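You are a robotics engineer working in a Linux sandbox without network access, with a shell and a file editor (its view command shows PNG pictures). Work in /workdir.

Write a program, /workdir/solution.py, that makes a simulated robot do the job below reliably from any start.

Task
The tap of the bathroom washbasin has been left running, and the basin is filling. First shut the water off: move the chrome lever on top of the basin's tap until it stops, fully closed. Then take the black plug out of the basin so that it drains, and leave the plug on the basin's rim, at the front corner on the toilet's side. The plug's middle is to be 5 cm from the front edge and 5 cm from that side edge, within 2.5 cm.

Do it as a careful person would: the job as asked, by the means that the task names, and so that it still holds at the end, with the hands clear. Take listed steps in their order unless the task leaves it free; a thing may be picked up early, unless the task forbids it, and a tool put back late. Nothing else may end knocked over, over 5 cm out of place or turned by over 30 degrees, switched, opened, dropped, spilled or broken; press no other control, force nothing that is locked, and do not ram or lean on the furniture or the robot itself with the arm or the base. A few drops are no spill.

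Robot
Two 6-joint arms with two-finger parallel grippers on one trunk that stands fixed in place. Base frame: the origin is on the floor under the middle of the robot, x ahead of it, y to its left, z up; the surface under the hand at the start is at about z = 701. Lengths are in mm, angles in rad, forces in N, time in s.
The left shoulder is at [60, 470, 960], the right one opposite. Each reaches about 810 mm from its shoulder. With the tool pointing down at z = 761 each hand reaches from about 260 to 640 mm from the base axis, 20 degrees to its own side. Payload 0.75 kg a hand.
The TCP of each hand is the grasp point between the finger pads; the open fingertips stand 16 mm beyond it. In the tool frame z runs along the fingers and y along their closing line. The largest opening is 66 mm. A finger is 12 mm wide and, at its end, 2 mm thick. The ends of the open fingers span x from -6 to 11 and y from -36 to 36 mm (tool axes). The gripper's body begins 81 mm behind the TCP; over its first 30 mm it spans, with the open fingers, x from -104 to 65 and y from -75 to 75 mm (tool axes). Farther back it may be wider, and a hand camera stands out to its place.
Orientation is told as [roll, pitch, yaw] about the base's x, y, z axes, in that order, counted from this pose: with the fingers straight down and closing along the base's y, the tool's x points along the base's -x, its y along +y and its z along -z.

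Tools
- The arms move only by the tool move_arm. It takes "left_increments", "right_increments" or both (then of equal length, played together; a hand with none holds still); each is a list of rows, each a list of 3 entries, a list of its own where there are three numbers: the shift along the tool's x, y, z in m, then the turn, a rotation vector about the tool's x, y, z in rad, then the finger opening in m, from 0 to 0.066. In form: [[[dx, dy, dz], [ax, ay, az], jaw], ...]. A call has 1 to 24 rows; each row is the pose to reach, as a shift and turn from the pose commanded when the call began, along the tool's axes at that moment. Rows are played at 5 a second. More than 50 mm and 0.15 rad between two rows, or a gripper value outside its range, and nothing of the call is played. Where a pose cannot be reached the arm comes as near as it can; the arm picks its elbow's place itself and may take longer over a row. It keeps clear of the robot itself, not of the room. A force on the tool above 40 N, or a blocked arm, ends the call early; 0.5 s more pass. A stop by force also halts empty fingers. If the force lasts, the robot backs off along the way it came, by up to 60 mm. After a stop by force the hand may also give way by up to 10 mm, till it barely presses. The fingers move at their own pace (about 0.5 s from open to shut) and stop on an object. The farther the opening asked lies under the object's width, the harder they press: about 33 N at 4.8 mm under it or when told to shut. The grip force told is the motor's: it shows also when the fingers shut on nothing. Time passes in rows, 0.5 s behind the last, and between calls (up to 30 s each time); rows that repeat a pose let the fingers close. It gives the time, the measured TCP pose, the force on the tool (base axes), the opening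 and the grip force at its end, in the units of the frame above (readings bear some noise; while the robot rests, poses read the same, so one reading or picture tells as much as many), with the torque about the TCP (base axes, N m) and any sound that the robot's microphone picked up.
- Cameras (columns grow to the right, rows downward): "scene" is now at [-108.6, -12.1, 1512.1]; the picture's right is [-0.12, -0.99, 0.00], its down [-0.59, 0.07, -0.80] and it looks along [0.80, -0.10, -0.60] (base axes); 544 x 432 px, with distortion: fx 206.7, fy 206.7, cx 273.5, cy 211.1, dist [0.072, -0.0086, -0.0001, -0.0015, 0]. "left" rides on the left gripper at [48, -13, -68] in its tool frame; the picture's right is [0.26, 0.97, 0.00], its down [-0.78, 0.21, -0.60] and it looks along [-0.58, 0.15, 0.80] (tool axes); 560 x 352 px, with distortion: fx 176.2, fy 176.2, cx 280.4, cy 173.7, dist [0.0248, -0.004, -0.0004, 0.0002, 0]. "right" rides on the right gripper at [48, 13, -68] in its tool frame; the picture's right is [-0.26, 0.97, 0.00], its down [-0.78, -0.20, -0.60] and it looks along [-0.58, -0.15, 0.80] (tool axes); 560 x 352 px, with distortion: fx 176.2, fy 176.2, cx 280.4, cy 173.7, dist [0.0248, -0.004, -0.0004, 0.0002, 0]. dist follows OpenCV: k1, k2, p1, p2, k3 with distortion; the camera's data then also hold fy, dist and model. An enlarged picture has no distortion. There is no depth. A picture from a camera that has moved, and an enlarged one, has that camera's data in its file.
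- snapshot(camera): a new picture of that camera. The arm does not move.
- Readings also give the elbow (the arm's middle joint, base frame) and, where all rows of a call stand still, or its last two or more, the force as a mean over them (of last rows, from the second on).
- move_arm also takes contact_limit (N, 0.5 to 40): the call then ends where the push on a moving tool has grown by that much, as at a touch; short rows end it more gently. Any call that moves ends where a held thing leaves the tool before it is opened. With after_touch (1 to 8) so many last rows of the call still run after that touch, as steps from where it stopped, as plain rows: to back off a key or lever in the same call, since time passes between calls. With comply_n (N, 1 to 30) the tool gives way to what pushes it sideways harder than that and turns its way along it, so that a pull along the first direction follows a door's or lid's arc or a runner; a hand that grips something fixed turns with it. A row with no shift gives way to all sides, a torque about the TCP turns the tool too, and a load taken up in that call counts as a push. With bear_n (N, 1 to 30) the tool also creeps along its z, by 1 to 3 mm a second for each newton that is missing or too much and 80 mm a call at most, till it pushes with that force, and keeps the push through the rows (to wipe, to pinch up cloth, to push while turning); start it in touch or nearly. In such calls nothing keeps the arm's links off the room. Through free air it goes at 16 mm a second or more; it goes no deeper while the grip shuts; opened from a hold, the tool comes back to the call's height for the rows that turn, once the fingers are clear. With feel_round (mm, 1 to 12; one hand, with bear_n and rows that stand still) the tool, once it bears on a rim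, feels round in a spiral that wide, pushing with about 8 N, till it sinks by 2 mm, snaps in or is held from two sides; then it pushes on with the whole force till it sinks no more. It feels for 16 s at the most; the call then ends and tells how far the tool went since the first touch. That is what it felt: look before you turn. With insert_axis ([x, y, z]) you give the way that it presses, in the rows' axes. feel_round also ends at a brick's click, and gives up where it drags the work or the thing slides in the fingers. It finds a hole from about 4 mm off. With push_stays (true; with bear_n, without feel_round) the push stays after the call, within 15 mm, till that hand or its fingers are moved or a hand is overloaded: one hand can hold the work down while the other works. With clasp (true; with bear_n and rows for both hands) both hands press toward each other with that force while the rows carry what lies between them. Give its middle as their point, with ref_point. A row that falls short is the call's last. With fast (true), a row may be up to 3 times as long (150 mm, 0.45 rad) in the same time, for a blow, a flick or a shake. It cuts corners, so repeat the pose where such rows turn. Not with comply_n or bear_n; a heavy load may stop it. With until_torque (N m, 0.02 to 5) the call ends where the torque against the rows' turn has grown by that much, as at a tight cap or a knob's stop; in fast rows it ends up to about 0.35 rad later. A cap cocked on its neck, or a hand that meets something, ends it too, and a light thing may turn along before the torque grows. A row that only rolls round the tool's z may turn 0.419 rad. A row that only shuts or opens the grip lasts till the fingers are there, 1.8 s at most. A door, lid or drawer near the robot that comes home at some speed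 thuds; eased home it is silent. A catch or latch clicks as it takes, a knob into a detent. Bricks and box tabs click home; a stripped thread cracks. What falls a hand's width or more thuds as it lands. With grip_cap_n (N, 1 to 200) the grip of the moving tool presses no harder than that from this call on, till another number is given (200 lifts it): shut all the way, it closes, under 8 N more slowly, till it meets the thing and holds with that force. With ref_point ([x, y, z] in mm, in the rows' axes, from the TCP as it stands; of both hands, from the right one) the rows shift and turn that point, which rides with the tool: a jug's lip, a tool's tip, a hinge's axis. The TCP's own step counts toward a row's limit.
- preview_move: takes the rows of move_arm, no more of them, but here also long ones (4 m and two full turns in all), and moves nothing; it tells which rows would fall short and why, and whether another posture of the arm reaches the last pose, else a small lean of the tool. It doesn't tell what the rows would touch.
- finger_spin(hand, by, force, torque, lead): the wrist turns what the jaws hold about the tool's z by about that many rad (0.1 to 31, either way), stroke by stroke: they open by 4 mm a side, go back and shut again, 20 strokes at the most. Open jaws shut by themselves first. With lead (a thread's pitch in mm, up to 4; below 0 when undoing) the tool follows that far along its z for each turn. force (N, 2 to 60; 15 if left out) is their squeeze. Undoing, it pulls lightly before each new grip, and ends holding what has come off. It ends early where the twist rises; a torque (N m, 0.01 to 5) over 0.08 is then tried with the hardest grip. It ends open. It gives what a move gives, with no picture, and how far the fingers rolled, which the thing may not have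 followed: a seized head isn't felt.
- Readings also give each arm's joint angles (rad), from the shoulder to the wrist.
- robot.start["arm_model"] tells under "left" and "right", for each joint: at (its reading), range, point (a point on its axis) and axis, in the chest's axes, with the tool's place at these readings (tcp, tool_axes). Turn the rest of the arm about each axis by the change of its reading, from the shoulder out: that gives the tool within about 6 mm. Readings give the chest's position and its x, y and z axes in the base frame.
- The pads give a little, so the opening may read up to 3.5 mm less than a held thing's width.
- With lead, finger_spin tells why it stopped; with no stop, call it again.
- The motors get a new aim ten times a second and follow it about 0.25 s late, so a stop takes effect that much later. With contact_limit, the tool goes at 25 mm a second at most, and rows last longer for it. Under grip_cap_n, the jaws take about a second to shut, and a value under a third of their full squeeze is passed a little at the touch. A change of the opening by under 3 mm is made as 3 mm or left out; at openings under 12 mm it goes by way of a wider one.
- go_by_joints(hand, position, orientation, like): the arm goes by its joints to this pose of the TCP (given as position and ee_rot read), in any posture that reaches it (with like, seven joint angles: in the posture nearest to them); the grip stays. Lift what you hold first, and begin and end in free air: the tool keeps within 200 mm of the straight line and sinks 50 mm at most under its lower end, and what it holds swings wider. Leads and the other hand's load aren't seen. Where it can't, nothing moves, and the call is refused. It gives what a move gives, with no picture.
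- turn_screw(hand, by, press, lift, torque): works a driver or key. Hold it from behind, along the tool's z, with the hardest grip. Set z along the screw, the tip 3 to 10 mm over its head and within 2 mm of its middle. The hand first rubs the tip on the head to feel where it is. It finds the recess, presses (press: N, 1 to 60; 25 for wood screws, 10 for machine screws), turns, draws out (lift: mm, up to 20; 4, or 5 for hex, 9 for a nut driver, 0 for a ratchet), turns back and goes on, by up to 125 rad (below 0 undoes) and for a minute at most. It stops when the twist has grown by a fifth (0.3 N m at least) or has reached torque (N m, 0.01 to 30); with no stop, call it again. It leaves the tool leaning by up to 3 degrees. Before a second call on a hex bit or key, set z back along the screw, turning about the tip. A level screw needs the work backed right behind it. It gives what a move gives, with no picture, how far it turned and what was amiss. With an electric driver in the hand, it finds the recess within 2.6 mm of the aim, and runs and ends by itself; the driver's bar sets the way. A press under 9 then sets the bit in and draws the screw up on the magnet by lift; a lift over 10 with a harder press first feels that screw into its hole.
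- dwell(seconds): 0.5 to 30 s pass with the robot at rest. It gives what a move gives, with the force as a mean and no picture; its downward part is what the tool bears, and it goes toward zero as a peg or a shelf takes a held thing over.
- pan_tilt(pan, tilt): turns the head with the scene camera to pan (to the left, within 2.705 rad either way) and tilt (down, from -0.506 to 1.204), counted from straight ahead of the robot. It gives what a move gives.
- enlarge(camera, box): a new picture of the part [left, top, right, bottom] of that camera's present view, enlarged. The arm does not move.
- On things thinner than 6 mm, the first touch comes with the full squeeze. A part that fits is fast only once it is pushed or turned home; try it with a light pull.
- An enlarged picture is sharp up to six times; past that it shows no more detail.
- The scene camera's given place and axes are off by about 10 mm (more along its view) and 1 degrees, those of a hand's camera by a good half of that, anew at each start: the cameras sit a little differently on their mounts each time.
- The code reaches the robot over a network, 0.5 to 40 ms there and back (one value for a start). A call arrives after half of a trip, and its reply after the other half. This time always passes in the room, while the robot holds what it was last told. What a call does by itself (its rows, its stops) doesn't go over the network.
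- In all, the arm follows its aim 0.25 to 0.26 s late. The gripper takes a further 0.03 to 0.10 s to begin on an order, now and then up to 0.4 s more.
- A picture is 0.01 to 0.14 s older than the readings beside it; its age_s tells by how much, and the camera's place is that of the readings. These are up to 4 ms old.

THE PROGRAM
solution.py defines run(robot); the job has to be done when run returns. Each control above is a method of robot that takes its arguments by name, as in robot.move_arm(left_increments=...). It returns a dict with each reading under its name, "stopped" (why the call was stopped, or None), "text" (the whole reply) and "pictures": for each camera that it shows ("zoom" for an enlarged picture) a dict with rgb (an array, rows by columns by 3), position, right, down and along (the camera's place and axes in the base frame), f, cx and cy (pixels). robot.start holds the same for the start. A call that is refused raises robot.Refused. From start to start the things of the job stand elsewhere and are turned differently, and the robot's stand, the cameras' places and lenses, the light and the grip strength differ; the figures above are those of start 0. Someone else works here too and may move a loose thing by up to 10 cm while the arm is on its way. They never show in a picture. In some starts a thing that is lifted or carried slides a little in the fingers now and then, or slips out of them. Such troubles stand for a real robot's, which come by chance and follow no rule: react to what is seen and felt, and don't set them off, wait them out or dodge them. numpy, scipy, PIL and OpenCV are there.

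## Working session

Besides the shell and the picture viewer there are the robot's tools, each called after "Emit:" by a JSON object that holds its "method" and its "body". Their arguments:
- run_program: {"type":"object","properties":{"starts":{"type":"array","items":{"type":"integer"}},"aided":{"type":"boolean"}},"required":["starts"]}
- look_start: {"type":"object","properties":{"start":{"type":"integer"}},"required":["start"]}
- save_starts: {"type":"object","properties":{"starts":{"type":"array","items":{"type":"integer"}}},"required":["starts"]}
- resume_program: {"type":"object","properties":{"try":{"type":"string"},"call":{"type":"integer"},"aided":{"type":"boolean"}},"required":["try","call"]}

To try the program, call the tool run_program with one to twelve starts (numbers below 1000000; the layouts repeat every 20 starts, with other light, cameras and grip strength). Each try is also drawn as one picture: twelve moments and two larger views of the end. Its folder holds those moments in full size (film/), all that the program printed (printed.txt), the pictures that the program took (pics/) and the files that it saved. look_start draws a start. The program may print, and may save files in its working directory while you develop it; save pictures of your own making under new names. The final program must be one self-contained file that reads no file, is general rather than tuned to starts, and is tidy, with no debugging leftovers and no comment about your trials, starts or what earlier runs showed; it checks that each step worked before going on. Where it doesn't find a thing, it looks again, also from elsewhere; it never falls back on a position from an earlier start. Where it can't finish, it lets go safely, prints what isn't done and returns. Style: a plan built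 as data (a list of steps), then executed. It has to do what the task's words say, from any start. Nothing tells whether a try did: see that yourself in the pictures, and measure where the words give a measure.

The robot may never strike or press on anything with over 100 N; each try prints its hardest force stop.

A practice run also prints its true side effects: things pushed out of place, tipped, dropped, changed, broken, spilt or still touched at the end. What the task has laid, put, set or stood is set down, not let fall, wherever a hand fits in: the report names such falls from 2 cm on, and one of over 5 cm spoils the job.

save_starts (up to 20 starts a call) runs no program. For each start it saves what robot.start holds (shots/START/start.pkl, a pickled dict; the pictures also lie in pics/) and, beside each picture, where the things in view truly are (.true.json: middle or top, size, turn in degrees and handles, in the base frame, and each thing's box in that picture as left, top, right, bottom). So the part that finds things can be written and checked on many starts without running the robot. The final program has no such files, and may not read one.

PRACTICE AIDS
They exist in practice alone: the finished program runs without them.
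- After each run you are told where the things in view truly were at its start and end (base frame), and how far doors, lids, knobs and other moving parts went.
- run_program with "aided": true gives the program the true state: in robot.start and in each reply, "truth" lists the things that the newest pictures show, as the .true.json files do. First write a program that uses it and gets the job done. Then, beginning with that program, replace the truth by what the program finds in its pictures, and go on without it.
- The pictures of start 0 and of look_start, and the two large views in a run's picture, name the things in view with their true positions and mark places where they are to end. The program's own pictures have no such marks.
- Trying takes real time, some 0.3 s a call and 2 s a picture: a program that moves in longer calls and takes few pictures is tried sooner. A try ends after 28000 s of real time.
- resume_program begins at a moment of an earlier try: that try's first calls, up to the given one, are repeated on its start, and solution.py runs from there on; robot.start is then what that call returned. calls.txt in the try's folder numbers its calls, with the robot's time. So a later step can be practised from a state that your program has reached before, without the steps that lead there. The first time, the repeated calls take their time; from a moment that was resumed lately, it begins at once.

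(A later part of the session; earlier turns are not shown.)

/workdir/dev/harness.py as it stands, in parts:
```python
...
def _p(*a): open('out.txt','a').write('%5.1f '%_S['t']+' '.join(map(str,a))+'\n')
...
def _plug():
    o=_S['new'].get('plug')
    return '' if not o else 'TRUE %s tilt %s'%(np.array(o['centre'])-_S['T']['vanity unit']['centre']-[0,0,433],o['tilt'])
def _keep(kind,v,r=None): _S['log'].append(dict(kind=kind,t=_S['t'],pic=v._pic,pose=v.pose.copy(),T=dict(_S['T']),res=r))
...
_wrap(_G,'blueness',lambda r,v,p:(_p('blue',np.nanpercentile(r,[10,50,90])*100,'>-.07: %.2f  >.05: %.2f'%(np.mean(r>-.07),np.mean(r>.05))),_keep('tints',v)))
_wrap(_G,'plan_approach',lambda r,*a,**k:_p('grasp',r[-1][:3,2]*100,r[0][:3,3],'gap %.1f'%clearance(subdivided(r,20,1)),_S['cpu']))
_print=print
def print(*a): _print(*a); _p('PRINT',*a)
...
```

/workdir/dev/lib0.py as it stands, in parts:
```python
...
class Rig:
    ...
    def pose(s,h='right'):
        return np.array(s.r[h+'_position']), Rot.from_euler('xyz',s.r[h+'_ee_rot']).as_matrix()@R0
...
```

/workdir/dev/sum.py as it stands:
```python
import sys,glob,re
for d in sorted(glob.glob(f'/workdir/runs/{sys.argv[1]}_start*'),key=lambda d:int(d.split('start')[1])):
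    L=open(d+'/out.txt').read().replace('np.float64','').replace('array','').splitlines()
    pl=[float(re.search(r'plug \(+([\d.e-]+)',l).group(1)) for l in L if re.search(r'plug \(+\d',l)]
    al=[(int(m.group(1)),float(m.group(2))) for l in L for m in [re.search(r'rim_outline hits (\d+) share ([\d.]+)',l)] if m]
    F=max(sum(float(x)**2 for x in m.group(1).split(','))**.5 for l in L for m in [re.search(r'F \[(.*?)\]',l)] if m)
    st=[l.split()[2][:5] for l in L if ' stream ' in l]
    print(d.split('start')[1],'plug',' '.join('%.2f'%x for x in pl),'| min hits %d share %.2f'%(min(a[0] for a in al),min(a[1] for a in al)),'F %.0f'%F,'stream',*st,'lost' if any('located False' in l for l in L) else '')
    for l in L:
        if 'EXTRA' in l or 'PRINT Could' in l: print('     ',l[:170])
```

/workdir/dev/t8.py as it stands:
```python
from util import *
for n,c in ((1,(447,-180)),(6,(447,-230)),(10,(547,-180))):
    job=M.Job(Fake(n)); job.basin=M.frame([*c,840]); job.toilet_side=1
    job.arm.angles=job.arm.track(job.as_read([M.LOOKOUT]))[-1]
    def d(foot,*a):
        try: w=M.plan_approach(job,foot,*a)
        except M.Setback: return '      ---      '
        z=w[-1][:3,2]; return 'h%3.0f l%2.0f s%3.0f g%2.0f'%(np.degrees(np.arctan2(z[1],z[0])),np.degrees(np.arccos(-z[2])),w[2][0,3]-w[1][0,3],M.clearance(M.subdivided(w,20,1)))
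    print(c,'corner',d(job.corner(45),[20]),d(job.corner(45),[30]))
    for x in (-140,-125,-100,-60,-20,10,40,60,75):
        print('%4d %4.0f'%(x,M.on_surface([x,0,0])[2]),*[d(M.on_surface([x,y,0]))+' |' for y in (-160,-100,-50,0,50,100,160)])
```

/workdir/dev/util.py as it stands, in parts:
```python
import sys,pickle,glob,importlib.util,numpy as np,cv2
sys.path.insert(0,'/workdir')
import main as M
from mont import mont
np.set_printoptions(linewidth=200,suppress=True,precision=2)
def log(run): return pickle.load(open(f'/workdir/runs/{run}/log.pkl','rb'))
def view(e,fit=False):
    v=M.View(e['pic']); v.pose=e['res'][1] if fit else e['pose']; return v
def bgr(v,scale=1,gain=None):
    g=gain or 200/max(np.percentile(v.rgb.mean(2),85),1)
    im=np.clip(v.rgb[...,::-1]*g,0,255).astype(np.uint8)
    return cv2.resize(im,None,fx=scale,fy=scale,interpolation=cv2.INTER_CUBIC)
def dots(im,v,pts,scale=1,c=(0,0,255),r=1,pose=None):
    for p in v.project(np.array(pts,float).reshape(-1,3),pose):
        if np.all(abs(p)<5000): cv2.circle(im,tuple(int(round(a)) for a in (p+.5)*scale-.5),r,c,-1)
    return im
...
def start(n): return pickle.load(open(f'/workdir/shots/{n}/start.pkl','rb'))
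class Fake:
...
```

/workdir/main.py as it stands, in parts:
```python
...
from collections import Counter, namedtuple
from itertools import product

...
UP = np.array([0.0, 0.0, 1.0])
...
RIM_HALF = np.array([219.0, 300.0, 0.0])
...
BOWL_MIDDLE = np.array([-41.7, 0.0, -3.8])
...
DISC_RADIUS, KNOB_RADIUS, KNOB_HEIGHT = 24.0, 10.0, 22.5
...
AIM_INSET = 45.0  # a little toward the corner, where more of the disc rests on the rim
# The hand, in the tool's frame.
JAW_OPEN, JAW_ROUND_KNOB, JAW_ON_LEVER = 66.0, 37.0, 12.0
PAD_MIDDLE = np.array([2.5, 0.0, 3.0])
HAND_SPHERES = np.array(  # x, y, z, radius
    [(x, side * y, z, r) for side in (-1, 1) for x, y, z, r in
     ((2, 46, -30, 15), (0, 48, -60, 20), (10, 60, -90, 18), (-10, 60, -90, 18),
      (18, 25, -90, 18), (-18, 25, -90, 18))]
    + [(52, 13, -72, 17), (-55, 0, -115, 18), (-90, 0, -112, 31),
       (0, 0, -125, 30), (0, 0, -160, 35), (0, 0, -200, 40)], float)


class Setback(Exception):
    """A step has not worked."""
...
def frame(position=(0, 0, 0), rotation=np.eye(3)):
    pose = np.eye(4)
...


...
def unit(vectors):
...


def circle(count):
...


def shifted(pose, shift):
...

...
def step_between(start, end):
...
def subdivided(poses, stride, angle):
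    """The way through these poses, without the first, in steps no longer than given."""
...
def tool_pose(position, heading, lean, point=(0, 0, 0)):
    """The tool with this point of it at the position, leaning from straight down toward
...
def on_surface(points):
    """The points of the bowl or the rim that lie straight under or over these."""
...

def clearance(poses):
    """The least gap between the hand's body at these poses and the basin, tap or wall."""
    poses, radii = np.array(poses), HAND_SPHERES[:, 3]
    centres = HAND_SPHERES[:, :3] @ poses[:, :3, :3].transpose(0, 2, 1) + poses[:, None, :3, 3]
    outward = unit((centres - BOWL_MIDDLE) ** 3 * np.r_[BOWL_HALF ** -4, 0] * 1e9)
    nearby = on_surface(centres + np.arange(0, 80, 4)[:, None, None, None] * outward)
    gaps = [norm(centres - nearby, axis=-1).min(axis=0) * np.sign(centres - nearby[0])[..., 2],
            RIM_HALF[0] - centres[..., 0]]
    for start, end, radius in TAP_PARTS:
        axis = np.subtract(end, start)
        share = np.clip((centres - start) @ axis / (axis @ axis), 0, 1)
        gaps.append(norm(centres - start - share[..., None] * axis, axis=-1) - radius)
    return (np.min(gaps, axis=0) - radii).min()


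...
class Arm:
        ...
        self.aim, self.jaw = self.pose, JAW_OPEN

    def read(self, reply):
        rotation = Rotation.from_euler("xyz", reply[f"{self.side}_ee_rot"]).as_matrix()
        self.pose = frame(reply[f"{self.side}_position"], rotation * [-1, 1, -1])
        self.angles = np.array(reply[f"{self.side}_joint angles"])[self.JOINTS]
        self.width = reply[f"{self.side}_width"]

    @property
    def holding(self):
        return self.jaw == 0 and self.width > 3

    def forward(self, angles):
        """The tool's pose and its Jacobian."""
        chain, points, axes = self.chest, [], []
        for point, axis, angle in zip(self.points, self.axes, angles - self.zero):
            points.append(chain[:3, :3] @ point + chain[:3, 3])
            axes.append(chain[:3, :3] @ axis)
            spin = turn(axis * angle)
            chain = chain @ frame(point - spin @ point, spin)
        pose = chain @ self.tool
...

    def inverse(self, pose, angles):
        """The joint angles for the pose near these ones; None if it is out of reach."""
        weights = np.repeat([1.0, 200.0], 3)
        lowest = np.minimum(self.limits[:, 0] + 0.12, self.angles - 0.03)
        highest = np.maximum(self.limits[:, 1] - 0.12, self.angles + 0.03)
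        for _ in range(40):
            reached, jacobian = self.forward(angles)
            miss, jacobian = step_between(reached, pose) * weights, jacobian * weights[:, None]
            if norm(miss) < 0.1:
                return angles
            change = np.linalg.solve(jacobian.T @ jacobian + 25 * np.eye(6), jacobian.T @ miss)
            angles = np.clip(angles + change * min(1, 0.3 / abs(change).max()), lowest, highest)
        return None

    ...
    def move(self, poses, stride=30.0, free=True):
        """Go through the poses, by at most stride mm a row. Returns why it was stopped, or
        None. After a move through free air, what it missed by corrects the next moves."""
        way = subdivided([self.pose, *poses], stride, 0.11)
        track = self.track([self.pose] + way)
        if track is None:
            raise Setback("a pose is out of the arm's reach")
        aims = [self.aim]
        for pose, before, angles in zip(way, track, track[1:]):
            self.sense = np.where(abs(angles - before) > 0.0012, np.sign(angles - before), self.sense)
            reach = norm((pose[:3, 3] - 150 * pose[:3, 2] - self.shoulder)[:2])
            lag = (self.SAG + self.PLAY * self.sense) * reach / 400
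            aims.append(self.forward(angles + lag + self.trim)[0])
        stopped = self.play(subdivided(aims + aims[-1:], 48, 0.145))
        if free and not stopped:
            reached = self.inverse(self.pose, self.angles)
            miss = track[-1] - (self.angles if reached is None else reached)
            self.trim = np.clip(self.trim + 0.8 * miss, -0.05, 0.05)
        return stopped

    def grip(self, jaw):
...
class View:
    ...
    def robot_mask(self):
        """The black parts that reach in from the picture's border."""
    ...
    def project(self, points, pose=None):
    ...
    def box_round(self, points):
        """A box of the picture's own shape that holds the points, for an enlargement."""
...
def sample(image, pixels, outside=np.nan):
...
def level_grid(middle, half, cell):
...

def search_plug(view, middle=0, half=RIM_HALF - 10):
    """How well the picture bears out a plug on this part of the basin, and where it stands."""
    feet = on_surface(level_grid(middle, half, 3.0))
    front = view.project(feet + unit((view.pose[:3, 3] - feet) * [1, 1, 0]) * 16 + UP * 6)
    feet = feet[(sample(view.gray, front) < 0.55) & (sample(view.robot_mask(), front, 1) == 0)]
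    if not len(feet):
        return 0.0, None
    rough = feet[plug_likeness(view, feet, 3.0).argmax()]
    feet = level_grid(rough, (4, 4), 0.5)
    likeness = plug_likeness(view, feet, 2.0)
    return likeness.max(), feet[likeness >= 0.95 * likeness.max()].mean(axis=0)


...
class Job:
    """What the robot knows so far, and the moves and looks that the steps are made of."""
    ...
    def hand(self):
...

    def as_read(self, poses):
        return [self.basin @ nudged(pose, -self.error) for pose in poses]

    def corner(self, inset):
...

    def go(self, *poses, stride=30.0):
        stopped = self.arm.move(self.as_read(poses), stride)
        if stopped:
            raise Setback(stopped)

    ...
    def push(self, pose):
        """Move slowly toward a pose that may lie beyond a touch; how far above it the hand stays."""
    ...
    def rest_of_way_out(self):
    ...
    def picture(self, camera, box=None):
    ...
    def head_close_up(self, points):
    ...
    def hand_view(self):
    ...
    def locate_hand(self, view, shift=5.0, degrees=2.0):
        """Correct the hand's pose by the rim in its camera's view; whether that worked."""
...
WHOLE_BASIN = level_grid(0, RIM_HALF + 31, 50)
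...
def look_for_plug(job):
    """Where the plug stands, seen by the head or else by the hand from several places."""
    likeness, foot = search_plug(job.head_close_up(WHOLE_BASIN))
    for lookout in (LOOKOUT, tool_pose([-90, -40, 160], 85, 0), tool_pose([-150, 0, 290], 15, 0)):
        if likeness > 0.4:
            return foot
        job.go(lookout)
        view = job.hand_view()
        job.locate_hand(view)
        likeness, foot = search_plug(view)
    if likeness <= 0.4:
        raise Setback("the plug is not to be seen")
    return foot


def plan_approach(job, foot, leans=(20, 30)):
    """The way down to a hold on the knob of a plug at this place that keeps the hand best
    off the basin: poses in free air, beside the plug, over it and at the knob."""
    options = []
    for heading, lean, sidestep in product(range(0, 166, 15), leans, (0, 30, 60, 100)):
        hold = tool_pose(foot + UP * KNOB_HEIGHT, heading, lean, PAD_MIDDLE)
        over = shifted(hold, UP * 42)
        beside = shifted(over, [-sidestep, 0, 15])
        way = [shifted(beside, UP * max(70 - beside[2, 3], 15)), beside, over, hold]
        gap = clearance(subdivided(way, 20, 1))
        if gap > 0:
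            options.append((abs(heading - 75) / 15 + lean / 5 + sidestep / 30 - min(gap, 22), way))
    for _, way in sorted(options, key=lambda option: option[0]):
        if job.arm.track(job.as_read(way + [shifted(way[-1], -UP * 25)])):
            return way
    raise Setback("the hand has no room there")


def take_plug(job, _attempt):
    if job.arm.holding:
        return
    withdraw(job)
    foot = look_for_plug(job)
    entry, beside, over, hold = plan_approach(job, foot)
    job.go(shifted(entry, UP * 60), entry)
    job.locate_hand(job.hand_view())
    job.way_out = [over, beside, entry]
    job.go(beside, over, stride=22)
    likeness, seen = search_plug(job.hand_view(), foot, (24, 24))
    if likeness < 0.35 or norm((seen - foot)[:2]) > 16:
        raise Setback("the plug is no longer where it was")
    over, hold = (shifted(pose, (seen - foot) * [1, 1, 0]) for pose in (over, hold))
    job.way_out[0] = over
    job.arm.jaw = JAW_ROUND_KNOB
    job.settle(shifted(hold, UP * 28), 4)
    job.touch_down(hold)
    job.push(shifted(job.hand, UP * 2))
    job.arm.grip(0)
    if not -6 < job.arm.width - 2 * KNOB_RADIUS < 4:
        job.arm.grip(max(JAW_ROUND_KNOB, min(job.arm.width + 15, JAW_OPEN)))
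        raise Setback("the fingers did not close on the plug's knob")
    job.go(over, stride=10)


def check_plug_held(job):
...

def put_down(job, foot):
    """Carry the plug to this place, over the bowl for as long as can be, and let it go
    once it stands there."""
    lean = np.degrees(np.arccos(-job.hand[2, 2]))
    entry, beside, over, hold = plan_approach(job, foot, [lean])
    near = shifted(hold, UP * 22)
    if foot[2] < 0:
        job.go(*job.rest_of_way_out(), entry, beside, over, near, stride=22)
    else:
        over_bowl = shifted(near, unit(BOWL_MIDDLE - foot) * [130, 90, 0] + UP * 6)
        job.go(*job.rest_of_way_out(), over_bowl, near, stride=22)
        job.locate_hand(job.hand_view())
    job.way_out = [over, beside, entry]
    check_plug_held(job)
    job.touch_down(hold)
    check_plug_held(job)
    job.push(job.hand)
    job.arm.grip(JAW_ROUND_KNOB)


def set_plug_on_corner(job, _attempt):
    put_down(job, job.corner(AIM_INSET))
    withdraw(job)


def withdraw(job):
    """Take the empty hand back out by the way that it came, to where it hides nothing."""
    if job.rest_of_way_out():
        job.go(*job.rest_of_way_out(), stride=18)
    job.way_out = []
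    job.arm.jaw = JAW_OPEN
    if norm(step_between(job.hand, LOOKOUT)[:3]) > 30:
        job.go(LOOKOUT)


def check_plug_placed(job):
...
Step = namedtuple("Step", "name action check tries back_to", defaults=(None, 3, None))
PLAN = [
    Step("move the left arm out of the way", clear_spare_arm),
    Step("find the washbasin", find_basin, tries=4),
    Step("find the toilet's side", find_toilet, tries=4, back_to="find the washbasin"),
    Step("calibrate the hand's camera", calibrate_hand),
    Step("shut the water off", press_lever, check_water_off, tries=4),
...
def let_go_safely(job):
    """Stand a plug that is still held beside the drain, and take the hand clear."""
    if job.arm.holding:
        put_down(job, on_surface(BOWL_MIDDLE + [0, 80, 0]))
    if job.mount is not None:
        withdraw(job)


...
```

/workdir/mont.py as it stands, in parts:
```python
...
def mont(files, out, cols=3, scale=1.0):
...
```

View /workdir/pics/a.png

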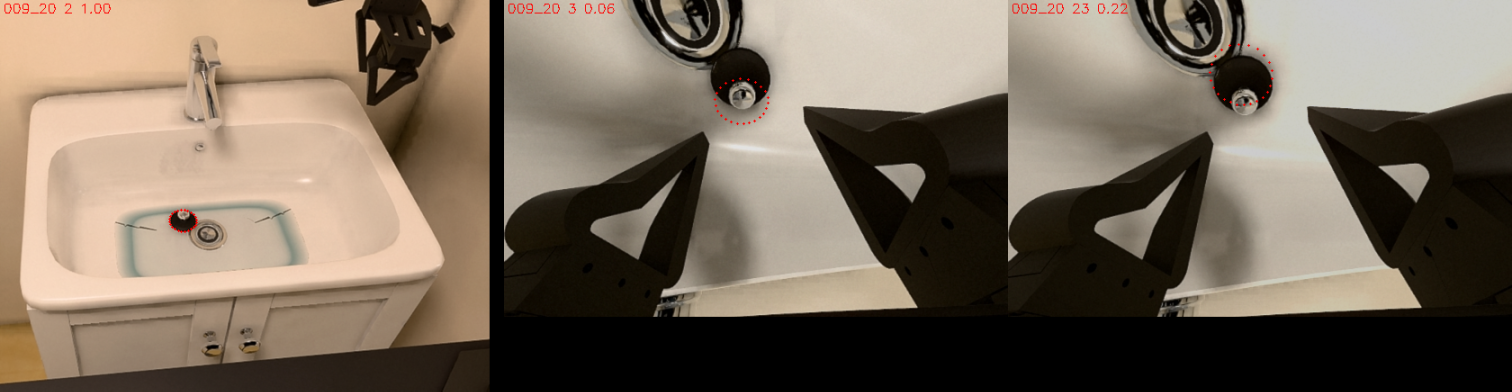

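```bash
cd /workdir && python3 - <<'E'
s=open('main.py').read()
def rep(a,b):
    global s
    assert s.count(a)==1,(s.count(a),a)
    s=s.replace(a,b)
rep('''def search_plug(view, middle=0, half=RIM_HALF - 10):
    """How well the picture bears out a plug on this part of the basin, and where it stands."""
    feet = on_surface(level_grid(middle, half, 3.0))
    front = view.project(feet + unit((view.pose[:3, 3] - feet) * [1, 1, 0]) * 16 + UP * 6)
    feet = feet[(sample(view.gray, front) < 0.55) & (sample(view.robot_mask(), front, 1) == 0)]
    if not len(feet):
''','''def dark_places(view):
    """The places on the basin where something dark shows that is not the robot."""
    feet = on_surface(level_grid(0, RIM_HALF - 10, 3.0))
    front = view.project(feet + unit((view.pose[:3, 3] - feet) * [1, 1, 0]) * 16 + UP * 6)
    return feet[(sample(view.gray, front) < 0.55) & (sample(view.robot_mask(), front, 1) == 0)]


def search_plug(view, feet):
    """How well the picture bears out a plug near one of these places, and where it stands."""
    if not len(feet):
''')
rep('''    likeness, foot = search_plug(job.head_close_up(WHOLE_BASIN))
''','''    view = job.head_close_up(WHOLE_BASIN)
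    likeness, foot = search_plug(view, dark_places(view))
''')
rep("likeness, foot = search_plug(view)\n","likeness, foot = search_plug(view, dark_places(view))\n")
rep("search_plug(job.hand_view(), foot, (24, 24))","search_plug(job.hand_view(), level_grid(foot, (21, 21), 3.0))")
rep("leans=(20, 30)","leans=(20, 30, -30)")
rep("product(range(0, 166, 15), leans","product(range(-15, 196, 15), leans")
rep("+ lean / 5 +","+ abs(lean - 20) / 5 +")
rep("lean = np.degrees(np.arccos(-job.hand[2, 2]))","lean = np.degrees(np.arcsin(-job.hand[2, 0]))")
rep("""    job.push(job.hand)
    job.arm.grip(JAW_ROUND_KNOB)""","""    job.push(shifted(job.hand, UP))
    job.arm.grip(JAW_OFF_KNOB)""")
rep("JAW_OPEN, JAW_ROUND_KNOB, JAW_ON_LEVER = 66.0, 37.0, 12.0","JAW_OPEN, JAW_ROUND_KNOB, JAW_OFF_KNOB, JAW_ON_LEVER = 66.0, 37.0, 31.0, 12.0")
open('main.py','w').write(s)
E
sed -i "s/z=w\[-1\]\[:3,2\]; return 'h%3.0f l%2.0f s%3.0f g%2.0f'%(np.degrees(np.arctan2(z\[1\],z\[0\])),np.degrees(np.arccos(-z\[2\]))/R=w[-1]; return 'h%3.0f l%2.0f s%3.0f g%2.0f'%((np.degrees(np.arctan2(-R[0,1],R[1,1]))+60)%360-60,np.degrees(np.arcsin(-R[2,0]))/; s/d(job.corner(45),\[30\]))/d(job.corner(45),[-30]))/; s/(6,(447,-230)),//; s/(-160,-100,-50,0,50,100,160)/(-100,-50,-20,0,20,50,100)/; s/(-140,-125,-100,-60,-20,10,40,60,75)/(-125,-20,-8,10,40,60,75)/" dev/t8.py && python3 dev/t8.py
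```

```text
(447, -180) corner h 75 l20 s  0 g39 h165 l-30 s  0 g36
-125 -136 h165 l30 s  0 g24 | h165 l30 s  0 g23 | h150 l30 s  0 g19 | h150 l30 s  0 g19 | h150 l30 s  0 g15 | h195 l30 s  0 g23 | h165 l30 s  0 g24 |
 -20 -139 h 90 l20 s  0 g22 | h120 l20 s 60 g23 | h105 l20 s 60 g14 | h 90 l20 s 60 g16 | h 60 l20 s 60 g20 | h 30 l20 s 30 g29 | h 60 l20 s 30 g22 |
  -8 -139 h 75 l30 s  0 g33 | h135 l20 s100 g20 | h105 l-30 s 60 g23 | h105 l-30 s 60 g29 | h 60 l20 s 60 g14 | h 30 l20 s 60 g28 | h 60 l20 s 60 g23 |
  10 -139 h 30 l20 s  0 g29 | h-15 l20 s 60 g16 | h120 l-30 s 60 g16 | h120 l-30 s 60 g26 | h120 l-30 s 30 g21 | h 45 l30 s 60 g20 | h 45 l20 s 60 g26 |
  40 -137 h 15 l30 s  0 g23 | h-15 l30 s 60 g 9 | h150 l-30 s 60 g12 | h150 l-30 s 60 g16 | h150 l-30 s 60 g15 | h 15 l30 s 60 g 9 | h-15 l30 s  0 g23 |
  60 -129 h 15 l30 s  0 g15 | h195 l-30 s 60 g17 | h180 l-30 s 60 g 2 | h150 l-30 s100 g 1 | h150 l-30 s100 g 1 | h  0 l20 s 60 g 3 | h  0 l30 s 30 g16 |
  75 -112 h  0 l30 s 60 g18 | h195 l-30 s 60 g 3 |       ---       |       ---       |       ---       | h165 l-30 s 60 g 3 | h  0 l30 s 60 g18 |
(547, -180) corner h 75 l20 s  0 g39 h180 l-30 s  0 g36
-125 -136 h165 l30 s  0 g24 | h165 l30 s  0 g23 | h150 l30 s  0 g19 | h150 l30 s  0 g19 | h150 l30 s  0 g15 | h135 l30 s  0 g 8 | h135 l30 s  0 g 8 |
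 -20 -139 h 90 l20 s  0 g22 | h120 l20 s 60 g23 | h105 l20 s 60 g14 | h 90 l20 s 60 g16 | h 60 l20 s 60 g20 | h 30 l20 s 30 g29 | h 60 l20 s 30 g22 |
  -8 -139 h 75 l30 s  0 g33 | h-15 l20 s 30 g16 | h135 l-30 s 30 g18 | h 90 l20 s100 g10 | h 60 l20 s 60 g14 | h 30 l20 s 60 g28 | h 45 l20 s 30 g22 |
  10 -139 h 30 l20 s  0 g29 | h-15 l20 s 60 g16 | h150 l-30 s 30 g15 | h150 l-30 s 30 g16 | h 45 l20 s 60 g 5 | h 45 l30 s 60 g20 | h 45 l30 s 60 g32 |
  40 -137 h 15 l30 s  0 g23 | h-15 l30 s 60 g 9 | h150 l-30 s 60 g12 | h165 l-30 s 60 g 5 | h195 l-30 s 60 g 5 | h 15 l30 s 60 g 9 |       ---       |
  60 -129 h 15 l30 s  0 g15 | h195 l-30 s 60 g17 | h180 l-30 s 60 g 2 |       ---       |       ---       | h 15 l30 s100 g 0 |       ---       |
  75 -112 h  0 l30 s 60 g18 | h195 l-30 s 60 g 3 |       ---       |       ---       |       ---       |       ---       |       ---       |
```

```bash
cd /workdir && cat > dev/awk.py <<'E'

_pa=plan_approach
def _take(job,leans=None):
    global plan_approach
    if leans: plan_approach=lambda j,f,l=leans:_pa(j,f,l)
    try:
        for k in range(3):
            try: take_plug(job,k); check_plug_held(job); return
            except Setback as s: print('take',s)
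        raise Setback('no take')
    finally: plan_approach=_pa
_td=Job.touch_down
def _td2(job,pose):
    _td(job,pose); _keep('hand',job.head_close_up(WHOLE_BASIN),job.hand)
Job.touch_down=_td2
def _awk(job,_):
    for leans,foot in (([-30],(35,0)),([30],(-120,10)),([20],(10,-50))):
        _take(job,leans); put_down(job,on_surface([*foot,0])); _take(job); set_plug_on_corner(job,0); check_plug_placed(job)
PLAN[5:]=[Step('awk',_awk,tries=1)]
E
cat main.py dev/harness.py dev/awk.py > solution.py
```

```text
(no output)
```

Emit:
{"method": "run_program", "body": {"starts": [4,10], "aided": true}}

```text
start 4: the program ran to its end; ended at 74 s after 55 calls; force stops 0; side effects: none; picture: runs/010_start4/film.png
truly, at the start (base frame, mm): bathroom basin lever middle [578.0, -180.0, 991.0], turned to 20.0 degrees (shut 0.0, open 22.0); plug middle [421.0, -180.0, 714.0], turned 0.0 degrees; vanity unit middle [447.0, -180.0, 420.0], turned -90.0 degrees
truly, at the end (base frame, mm): bathroom basin lever middle [573.0, -180.0, 986.0], turned to -0.0 degrees (shut 0.0, open 22.0); plug middle [278.0, 81.0, 853.0], turned 68.0 degrees; vanity unit middle [447.0, -180.0, 420.0], turned -90.0 degrees; left vanity unit door middle [248.0, -33.0, 456.0], turned to 0.0 degrees (shut 0.0, open 108.0); medicine cabinet right door middle [479.0, 463.0, 1524.0], turned to 0.0 degrees (shut 0.0, open 105.0)
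truly, parts that move: bathroom basin lever turns from 0 (shut) to 22 (open) degrees: 20 at the start, -0 to 20 on the way, -0 at the end; medicine cabinet right door turns from 0 (shut) to 105 (open) degrees: 0 at the start, 0 to 0 on the way, 0 at the end; left vanity unit door turns from 0 (shut) to 108 (open) degrees: 0 at the start, 0 to 0 on the way, 0 at the end; right vanity unit door turns from 0 (shut) to 108 (open) degrees: 0 at the start, 0 to 0 on the way, 0 at the end
Could not awk: a pose is out of the arm's reach.
Could not take the hand clear: a pose is out of the arm's reach.
Not done: awk.

start 10: the program ran to its end; ended at 33 s after 27 calls; force stops 0; side effects: vanity drain plug is still touched; picture: runs/010_start10/film.png
truly, at the start (base frame, mm): bathroom basin lever middle [678.0, -180.0, 991.0], turned to 20.0 degrees (shut 0.0, open 22.0); plug middle [521.0, -180.0, 714.0], turned 0.0 degrees; vanity unit middle [547.0, -180.0, 420.0], turned -90.0 degrees
truly, at the end (base frame, mm): bathroom basin lever middle [673.0, -180.0, 986.0], turned to -0.0 degrees (shut 0.0, open 22.0); plug middle [517.0, -183.0, 754.0], turned -1.0 degrees; vanity unit middle [547.0, -180.0, 420.0], turned -90.0 degrees; right vanity unit door middle [348.0, -327.0, 456.0], turned to 0.0 degrees (shut 0.0, open 108.0); left vanity unit door middle [348.0, -33.0, 456.0], turned to 0.0 degrees (shut 0.0, open 108.0)
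truly, parts that move: bathroom basin lever turns from 0 (shut) to 22 (open) degrees: 20 at the start, -0 to 20 on the way, -0 at the end; left vanity unit door turns from 0 (shut) to 108 (open) degrees: 0 at the start, 0 to 0 on the way, 0 at the end; right vanity unit door turns from 0 (shut) to 108 (open) degrees: 0 at the start, 0 to 0 on the way, 0 at the end
Could not awk: the hand has no room there.
Could not take the hand clear: the hand has no room there.
Not done: awk.
```

```bash
cd /workdir && python3 dev/sum.py 010; cat > dev/hd.py <<'E'
from util import *
ims=[]
for e in [e for r in sys.argv[1:] for e in log(r) if e['kind']=='hand']:
    v=view(e); im=bgr(v); H=e['res']
    for x,y,z,r in M.HAND_SPHERES:
        c=H[:3,:3]@[x,y,z]+H[:3,3]; p=v.project(c); cv2.circle(im,tuple(int(a) for a in p),int(r*v.focal[0]/M.norm(c-v.pose[:3,3])),(0,255,255),1)
    ims.append(im)
mont(ims[:12],'/workdir/pics/a.png',4,0.85)
E
python3 dev/hd.py 010_start4; cat > dev/big.py <<'E'
import sys,re
for r in sys.argv[1:]:
    print('==',r)
    for l in open(f'/workdir/runs/{r}/out.txt'):
        m=re.search(r'move .* err \[(.*?)\]',l)
        if (m and max(abs(float(x)) for x in m.group(1).split()[:3])>6) or re.search(r'grasp|grip|PRINT|EXTRA|False|Error',l): print(l.rstrip()[:160])
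E
python3 dev/big.py 010_start4 010_start10
```

```text
4 plug 0.91 0.74 1.00 0.75 | min hits 29 share 0.79 F 34 stream 0.005 
       74.5 PRINT Could not awk: a pose is out of the arm's reach.
       74.5 PRINT Could not take the hand clear: a pose is out of the arm's reach.
10 plug 0.88 0.79 | min hits 26 share 0.78 F 34 stream 0.005 
       32.9 PRINT Could not awk: the hand has no room there.
       32.9 PRINT Could not take the hand clear: the hand has no room there.
== 010_start4
 20.0 grasp [ -0.  -50.  -86.6] [-85.7   3.3  70. ] gap 28.4 cpu 0.04
 31.2 grip 0 [ 421.1 -178.3  725.1] w 19.3 33.5 TRUE [ -27.    0. -138.] tilt 0
 32.9 grasp [ 36.5 -36.5 -85.6] [-27.6   2.6  70. ] gap 14.2 cpu 0.04
 44.0 grip 31.0 [ 481.7 -173.6  729.9] w 31.1 0.0 TRUE [  33.    6. -136.] tilt 7
 50.6 grasp [ 35.4 -35.4 -86.6] [-27.3   8.8  70. ] gap 13.9 cpu 0.13
 62.7 grip 0 [ 477.2 -171.   727. ] w 19.3 33.0 TRUE [  34.    6. -136.] tilt 7
 64.4 grasp [ 48.7 -13.1 -86.4] [-177.5  256.    95.8] gap 35.7 cpu 0.27
 74.5 grip 31.0 [272.9  81.2 868.6] w 31.1 0.1 TRUE [-169.  261.    0.] tilt 0
 74.5 PRINT Could not awk: a pose is out of the arm's reach.
 74.5 PRINT Could not take the hand clear: a pose is out of the arm's reach.
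 74.5 PRINT Not done: awk.
== 010_start10
 18.2 grasp [ 35.4 -35.4 -86.6] [-28.8   2.4  70. ] gap 20.2 cpu 0.06
 31.2 grip 0 [ 516.9 -180.5  723.6] w 18.5 30.2 TRUE [ -28.   -1. -138.] tilt 1
 32.9 PRINT Could not awk: the hand has no room there.
 32.9 PRINT Could not take the hand clear: the hand has no room there.
 32.9 PRINT Not done: awk.
```

View /workdir/pics/a.png

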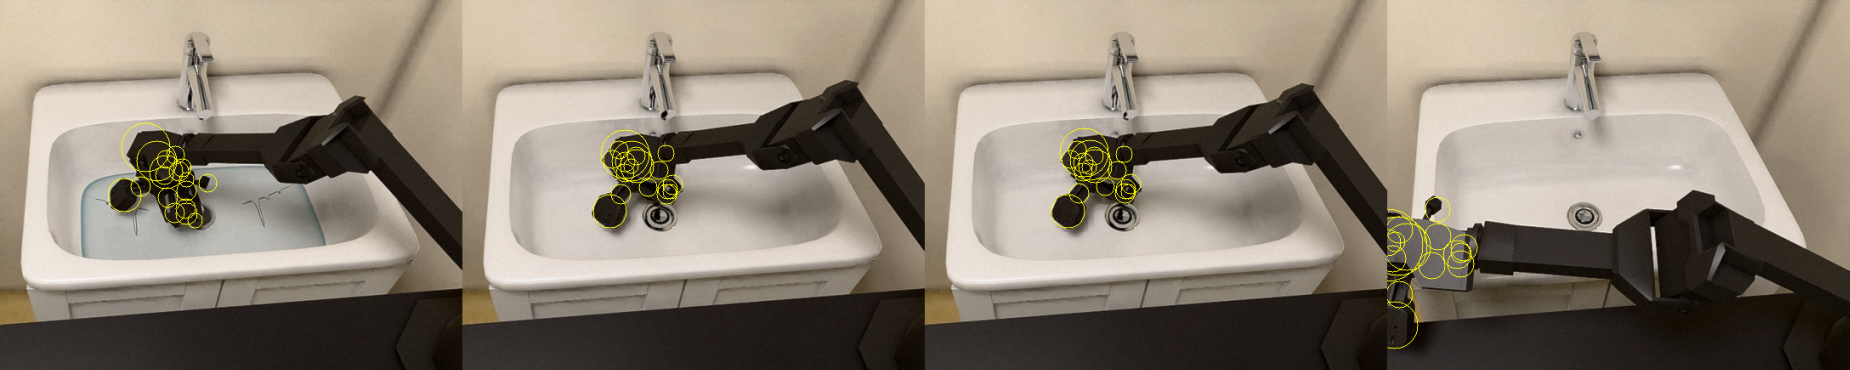

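```bash
cd /workdir && python3 - <<'E'
s=open('main.py').read()
def rep(a,b):
    global s
    assert s.count(a)==1,(s.count(a),a)
    s=s.replace(a,b)
def between(a,b,new):
    global s
    i=s.index(a); j=s.index(b,i); s=s[:i]+new+s[j:]
between("def clearance(poses):","    outward = unit((centres",'''def clearance(poses, spheres):
    """The least gap between spheres that ride on these poses and the basin, tap or wall."""
    poses, radii = np.array(poses), spheres[:, 3]
    centres = spheres[:, :3] @ poses[:, :3, :3].transpose(0, 2, 1) + poses[:, None, :3, 3]
''')
rep('''(0, 0, -200, 40)], float)
''','''(0, 0, -200, 40)], float)
WRIST = np.array([0.0, 0.0, -200.0])
FOREARM_SPHERE = np.array([(0.0, 0.0, 0.0, 32.0)])
''')
between("    def inverse(self","        aims = [self.aim]",'''    def inverse(self, pose, angles, margin):
        """The joint angles near these, and a margin off their limits, that come nearest to
        the pose; and by how much they miss it."""
        weights = np.repeat([1.0, 200.0], 3)
        for _ in range(40):
            reached, jacobian = self.forward(angles)
            miss, jacobian = step_between(reached, pose) * weights, jacobian * weights[:, None]
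            if norm(miss) < 0.1:
                break
            change = np.linalg.solve(jacobian.T @ jacobian + 25 * np.eye(6), jacobian.T @ miss)
            angles = angles + change * min(1, 0.3 / abs(change).max())
            angles = np.clip(angles, self.limits[:, 0] + margin, self.limits[:, 1] - margin)
        return angles, norm(miss)

    def track(self, way, margin=0.12, tolerance=0.5):
        """The joint angles at each pose of a way; None if one is out of reach."""
        track = [self.angles]
        for pose in way:
            angles, miss = self.inverse(pose, track[-1], margin)
            if miss > tolerance:
                return None
            track.append(angles)
        return track[1:]

    def forearm(self, angles):
        """Places along the forearm at these joint angles."""
        pose, jacobian = self.forward(angles)
        return [shifted(pose @ frame(WRIST), -length * jacobian[3:, 3]) for length in range(40, 201, 40)]

    def move(self, poses, stride=30.0, free=True):
        """Go through the poses, by at most stride mm a row. Returns why it was stopped, or
        None. After a move through free air, what it missed by corrects the next moves."""
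        way = subdivided([self.pose, *poses], stride, 0.11)
        track = self.track([self.pose] + way, margin=0.03, tolerance=25)
        if track is None:
            raise Setback("a pose is out of the arm's reach")
''')
rep('''            reached = self.inverse(self.pose, self.angles)
            miss = track[-1] - (self.angles if reached is None else reached)
''','''            miss = track[-1] - self.inverse(self.pose, self.angles, 0)[0]
''')
rep("gap = clearance(subdivided(way, 20, 1))","gap = clearance(subdivided(way, 20, 1), HAND_SPHERES)")
rep('''        if job.arm.track(job.as_read(way + [shifted(way[-1], -UP * 25)])):
''','''        if job.reaches(way + [shifted(way[-1], -UP * 20)]):
''')
rep('''    def go(self, *poses''','''    def reaches(self, poses):
        """Whether the arm gets to these poses with ease, and with its forearm clear."""
        track = self.arm.track(self.as_read(poses)) or []
        forearm = [inv(self.basin) @ place for angles in track for place in self.arm.forearm(angles)]
        return bool(track) and clearance(forearm, FOREARM_SPHERE) > 15

    def go(self, *poses''')
between("def put_down(job, foot):","    near = shifted(hold",'''def put_down(job, foot):
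    """Carry the plug to this place, over the bowl for as long as can be, and let it go
    once it stands there."""
    entry, beside, over, hold = plan_approach(job, foot, [job.lean])
''')
rep('''    def as_read(self''','''    @property
    def lean(self):
        return np.degrees(np.arcsin(-self.hand[2, 0]))

    def as_read(self''')
between("def set_plug_on_corner","def withdraw",'''def park_plug(job):
    """Stand the plug beside the drain, wherever the hand has room for that."""
    for offset in ((-20, -70, 0), (-20, 70, 0), (-45, 0, 0), (0, -110, 0)):
        if job.arm.holding:
            with suppress(Setback):
                put_down(job, on_surface(BOWL_MIDDLE + offset))
    if job.arm.holding:
        raise Setback("there is no room to stand the plug")


def set_plug_on_corner(job, _attempt):
    if job.lean < 0:
        park_plug(job)
        raise Setback("the plug has to be taken anew for that")
    put_down(job, job.corner(AIM_INSET))
    withdraw(job)


''')
rep('''    if job.arm.holding:
        put_down(job, on_surface(BOWL_MIDDLE + [0, 80, 0]))
    if job.mount is not None:
''','''    if job.mount is not None:
        park_plug(job)
''')
rep("from itertools import product","from contextlib import suppress\nfrom itertools import product")
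open('main.py','w').write(s)
E
sed -i 's/clearance(subdivided(r,20,1))/clearance(subdivided(r,20,1),HAND_SPHERES)/' dev/harness.py; sed -i 's/M.clearance(M.subdivided(w,20,1))/M.clearance(M.subdivided(w,20,1),M.HAND_SPHERES)/; s/(-125,-20,-8,10,40,60,75)/(-125,-26,-8,10,35)/' dev/t8.py; python3 dev/t8.py; python3 - <<'E'
import sys; sys.path.insert(0,'/workdir/dev')
from util import *
import re
a=M.Job(Fake(0)).arm; print([p[:3,3] for p in a.forearm(a.angles)][::4], start(0)['right_elbow'])
for d in sorted(glob.glob('/workdir/runs/00[789]_start*')):
    try: L=[l for l in open(d+'/out.txt') if re.search(r' w 1[6-9]\.',l) and 'TRUE' in l and 'err' in l]
    except: continue
    o=[]
    for l in L[:3]:
        v=[np.array(x.split(),float) for x in re.findall(r'\[([^,\]]*?)\]',l)]
        o.append('%.0f/%s'%(v[0][2]+v[1][2]-v[2][2]-840,l.split()[-1]))
    print(d.split('start')[1],*o,end=' | ')
E
sed -i 's/(\[-30\],(35,0))/([-30],(12,0))/' dev/awk.py; cat main.py dev/harness.py dev/awk.py > solution.py
```

```text
(447, -180) corner h 75 l20 s  0 g39 h165 l-30 s  0 g36
-125 -136 h165 l30 s  0 g24 | h165 l30 s  0 g23 | h150 l30 s  0 g19 | h150 l30 s  0 g19 | h150 l30 s  0 g15 | h195 l30 s  0 g23 | h165 l30 s  0 g24 |
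 -26 -139 h 90 l20 s  0 g26 | h120 l20 s 60 g28 | h105 l20 s 60 g20 | h 90 l20 s 60 g21 | h 75 l20 s 60 g21 | h 60 l20 s 60 g23 | h 75 l20 s 30 g21 |
  -8 -139 h 75 l30 s  0 g33 | h135 l20 s100 g20 | h105 l-30 s 60 g23 | h105 l-30 s 60 g29 | h 60 l20 s 60 g14 | h 30 l20 s 60 g28 | h 60 l20 s 60 g23 |
  10 -139 h 30 l20 s  0 g29 | h-15 l20 s 60 g16 | h120 l-30 s 60 g16 | h120 l-30 s 60 g26 | h120 l-30 s 30 g21 | h 45 l30 s 60 g20 | h 45 l20 s 60 g26 |
  35 -138 h 30 l30 s  0 g23 | h195 l-30 s 30 g18 | h150 l-30 s 60 g13 | h135 l-30 s 60 g14 | h135 l-30 s 60 g14 | h 30 l30 s 60 g10 | h 30 l30 s 60 g25 |
(547, -180) corner h 75 l20 s  0 g39 h180 l-30 s  0 g36
-125 -136 h165 l30 s  0 g24 | h165 l30 s  0 g23 | h150 l30 s  0 g19 | h150 l30 s  0 g19 | h150 l30 s  0 g15 | h135 l30 s  0 g 8 | h135 l30 s  0 g 8 |
 -26 -139 h 90 l20 s  0 g26 | h120 l20 s 60 g28 | h105 l20 s 60 g20 | h 90 l20 s 60 g21 | h 75 l20 s 60 g21 | h 60 l20 s 60 g23 | h 75 l20 s 30 g21 |
  -8 -139 h 75 l30 s  0 g33 | h-15 l20 s 30 g16 | h120 l20 s100 g14 | h135 l-30 s 30 g21 | h 60 l20 s 60 g14 | h 30 l20 s 60 g28 | h 60 l20 s 60 g23 |
  10 -139 h 30 l20 s  0 g29 | h-15 l20 s 60 g16 | h150 l-30 s 30 g15 | h150 l-30 s 30 g16 | h 45 l20 s 60 g 5 | h 45 l30 s 60 g20 | h 45 l30 s 60 g32 |
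  35 -138 h 30 l30 s  0 g23 | h195 l-30 s 30 g18 | h150 l-30 s 60 g13 | h165 l-30 s 60 g 0 | h165 l-30 s 60 g 0 | h 30 l30 s 60 g10 |       ---       |
[array([ 274.9 , -219.13, 1321.29]), array([ 174.12, -336.67, 1280.95])] [110.8, -410.0, 1255.8]
0 32/1 33/2 34/1 | 1 28/1 29/1 29/1 | 10 26/1 26/1 26/0 | 11 | 12 | 2 26/0 24/1 24/1 | 3 24/1 26/2 26/1 | 4 24/1 23/1 23/1 | 5 22/1 21/2 20/2 | 6 24/1 26/1 26/0 | 7 27/1 30/2 31/1 | 8 25/1 24/1 24/0 | 9 | 11 40/1 40/1 41/0 | 12 23/1 19/0 20/1 | 13 24/1 24/2 24/2 | 14 29/1 29/2 29/1 | 15 25/0 22/1 22/1 | 16 33/1 32/3 33/2 | 17 24/0 26/1 26/1 | 18 25/0 21/3 22/2 | 19 24/1 29/1 29/0 | 20 | 21 25/1 25/2 26/1 | 9 24/1 27/2 28/1 | 
```

Emit:
{"method": "run_program", "body": {"starts": [24,30], "aided": true}}

```text
start 24: the program ran to its end; ended at 80 s after 57 calls; force stops 0; side effects: none; picture: runs/011_start24/film.png
truly, at the start (base frame, mm): bathroom basin lever middle [578.0, -180.0, 991.0], turned to 20.0 degrees (shut 0.0, open 22.0); plug middle [421.0, -180.0, 714.0], turned 0.0 degrees; vanity unit middle [447.0, -180.0, 420.0], turned -90.0 degrees
truly, at the end (base frame, mm): bathroom basin lever middle [573.0, -180.0, 986.0], turned to -0.0 degrees (shut 0.0, open 22.0); plug middle [385.0, -248.0, 714.0], turned 0.0 degrees; vanity unit middle [447.0, -180.0, 420.0], turned -90.0 degrees; medicine cabinet right door middle [479.0, 463.0, 1524.0], turned to 0.0 degrees (shut 0.0, open 105.0)
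truly, parts that move: bathroom basin lever turns from 0 (shut) to 22 (open) degrees: 20 at the start, -0 to 20 on the way, -0 at the end; medicine cabinet right door turns from 0 (shut) to 105 (open) degrees: 0 at the start, 0 to 0 on the way, 0 at the end; left vanity unit door turns from 0 (shut) to 108 (open) degrees: 0 at the start, 0 to 0 on the way, 0 at the end; right vanity unit door turns from 0 (shut) to 108 (open) degrees: 0 at the start, 0 to 0 on the way, 0 at the end
Could not awk: the plug has to be taken anew for that.
Not done: awk.

start 30: the program ran to its end; ended at 87 s after 62 calls; force stops 0; side effects: none; picture: runs/011_start30/film.png
truly, at the start (base frame, mm): bathroom basin lever middle [678.0, -180.0, 991.0], turned to 20.0 degrees (shut 0.0, open 22.0); plug middle [521.0, -180.0, 714.0], turned 0.0 degrees; vanity unit middle [547.0, -180.0, 420.0], turned -90.0 degrees; bathroom light switch middle [244.0, -649.0, 1204.0], turned to 50.0 degrees (shut 0.0, open 50.0)
truly, at the end (base frame, mm): bathroom basin lever middle [673.0, -180.0, 986.0], turned to -0.0 degrees (shut 0.0, open 22.0); plug middle [491.0, -246.0, 714.0], turned -46.0 degrees; vanity unit middle [547.0, -180.0, 420.0], turned -90.0 degrees
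truly, parts that move: bathroom basin lever turns from 0 (shut) to 22 (open) degrees: 20 at the start, -0 to 20 on the way, -0 at the end; bathroom light switch turns from 0 (shut) to 50 (open) degrees: 50 at the start, 50 to 50 on the way, 50 at the end; left vanity unit door turns from 0 (shut) to 108 (open) degrees: 0 at the start, 0 to 0 on the way, 0 at the end; right vanity unit door turns from 0 (shut) to 108 (open) degrees: 0 at the start, 0 to 0 on the way, 0 at the end
Could not awk: the plug has to be taken anew for that.
Not done: awk.
```

```bash
cd /workdir && python3 dev/sum.py 011; python3 dev/big.py 011_start24 011_start30; python3 dev/hd.py 011_start24
```

```text
24 plug 0.82 0.76 1.00 0.77 | min hits 26 share 0.82 F 31 stream 0.002 
       74.9 PRINT Could not awk: the plug has to be taken anew for that.
30 plug 0.89 0.74 1.00 0.77 | min hits 25 share 0.75 F 33 stream 0.008 lost
       81.4 PRINT Could not awk: the plug has to be taken anew for that.
== 011_start24
 18.3 grasp [ -0.  -50.  -86.6] [-86.3   3.8  70. ] gap 28.4 cpu 0.04
 30.4 grip 0 [ 419.6 -180.6  725. ] w 18.9 33.2 TRUE [ -28.    0. -138.] tilt 1
 32.1 grasp [ 25.5 -44.3 -86. ] [-49.8   3.2  70. ] gap 24.3 cpu 0.04
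 43.2 grip 31.0 [ 458.1 -173.3  727.6] w 30.7 0.1 TRUE [  11.    8. -139.] tilt 0
 49.6 grasp [ 25.  -43.3 -86.6] [-52.2  11.8  70. ] gap 26.3 cpu 0.13
 62.8 grip 0 [ 457.4 -170.3  724. ] w 18.9 32.8 TRUE [  11.    8. -139.] tilt 0
 64.5 grasp [ -0.  -50.6 -86.3] [-91.7 -66.3  70. ] gap 24.4 cpu 0.05
 74.9 grip 31.0 [ 385.9 -245.8  725.7] w 31.1 0.0 TRUE [ -62.  -68. -139.] tilt 0
 74.9 PRINT Could not awk: the plug has to be taken anew for that.
 80.4 PRINT Not done: awk.
== 011_start30
 20.5 grasp [ 35.4 -35.4 -86.6] [-28.1   2.2  70. ] gap 21.1 cpu 0.06
 24.1 located False [10.6  1.4 -4.  -0.6 -0.1  1.1]
 35.3 grip 0 [ 520.4 -178.4  725. ] w 19.0 32.9 TRUE [ -25.    1. -138.] tilt 0
 37.0 grasp [ 43.2 -24.9 -86.7] [-21.2   1.8  70. ] gap 14.1 cpu 0.08
 46.1 grip 31.0 [ 562.1 -172.   727.7] w 30.9 0.1 TRUE [  17.    8. -138.] tilt 0
 52.8 grasp [ 43.3 -25.  -86.6] [-16.4  10.1  70. ] gap 7.7 cpu 0.19
 68.1 grip 0 [ 561.5 -169.8  725.4] w 19.0 33.3 TRUE [  18.   10. -138.] tilt 1
 69.8 move r [ 559.6 -170.2  766. ] err [-3.3 -4.7 -6.3 -0.5  0.9  0. ] F [7.0, 4.2, -9.6] w 19.0 TRUE [  12.    4. -104.] tilt 2
 69.8 grasp [ -0.  -49.2 -87.1] [-91.7 -66.3  70. ] gap 24.7 cpu 0.05
 81.4 grip 31.0 [ 490.3 -243.5  727.3] w 31.3 0.1 TRUE [ -56.  -66. -139.] tilt 0
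 81.4 PRINT Could not awk: the plug has to be taken anew for that.
 86.8 PRINT Not done: awk.
```

```bash
cd /workdir && cat > dev/drop.py <<'E'

def _drops(job,_):
    rng=np.random.default_rng(int(job.robot.start['pictures']['scene']['f']*100))
    for k in range(7):
        for a in range(3):
            try: take_plug(job,a); check_plug_held(job); break
            except Setback as s: _p('take',s)
        else: return
        u=[0,.4,.6,.75,1,.92,.85][k]+rng.uniform(-.04,.04)*(k!=4)
        foot=np.array([-70,0,45])*(1-u)+u*np.array([-174,255,22]) if u<.7 else np.array([-125,175,28])+(u-.7)/.3*np.array([-49,80,-6])
        job.go(*job.rest_of_way_out(),tool_pose(foot+UP*KNOB_HEIGHT,75,job.lean,PAD_MIDDLE)); job.way_out=[]
        job.arm.grip(28); job.robot.dwell(seconds=1); withdraw(job)
        v=job.head_close_up(WHOLE_BASIN); search_plug(v,dark_places(v))
        _p('DROP from',foot,_plug(),_S['new'].get('plug'))
        if _S['T']['plug']['tilt']>40:
            c=np.array(_S['T']['plug']['centre'])-_S['T']['vanity unit']['centre']-[0,0,420]
            _keep('tip',job.head_close_up(c+circle(4)*10))
            for h in (0,60,120,180):
                job.go(tool_pose([min(c[0],-60),c[1],20],h,10)); v=job.hand_view(); job.locate_hand(v); _keep('tip',v)
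                z=job.picture('right',v.box_round(c+circle(4)*40)); z.pose=v.pose; _keep('tipz',z)
            return
PLAN[5:]=[Step('drops',_drops,tries=1)]
E
cat main.py dev/harness.py dev/drop.py > solution.py
```

```text
(no output)
```

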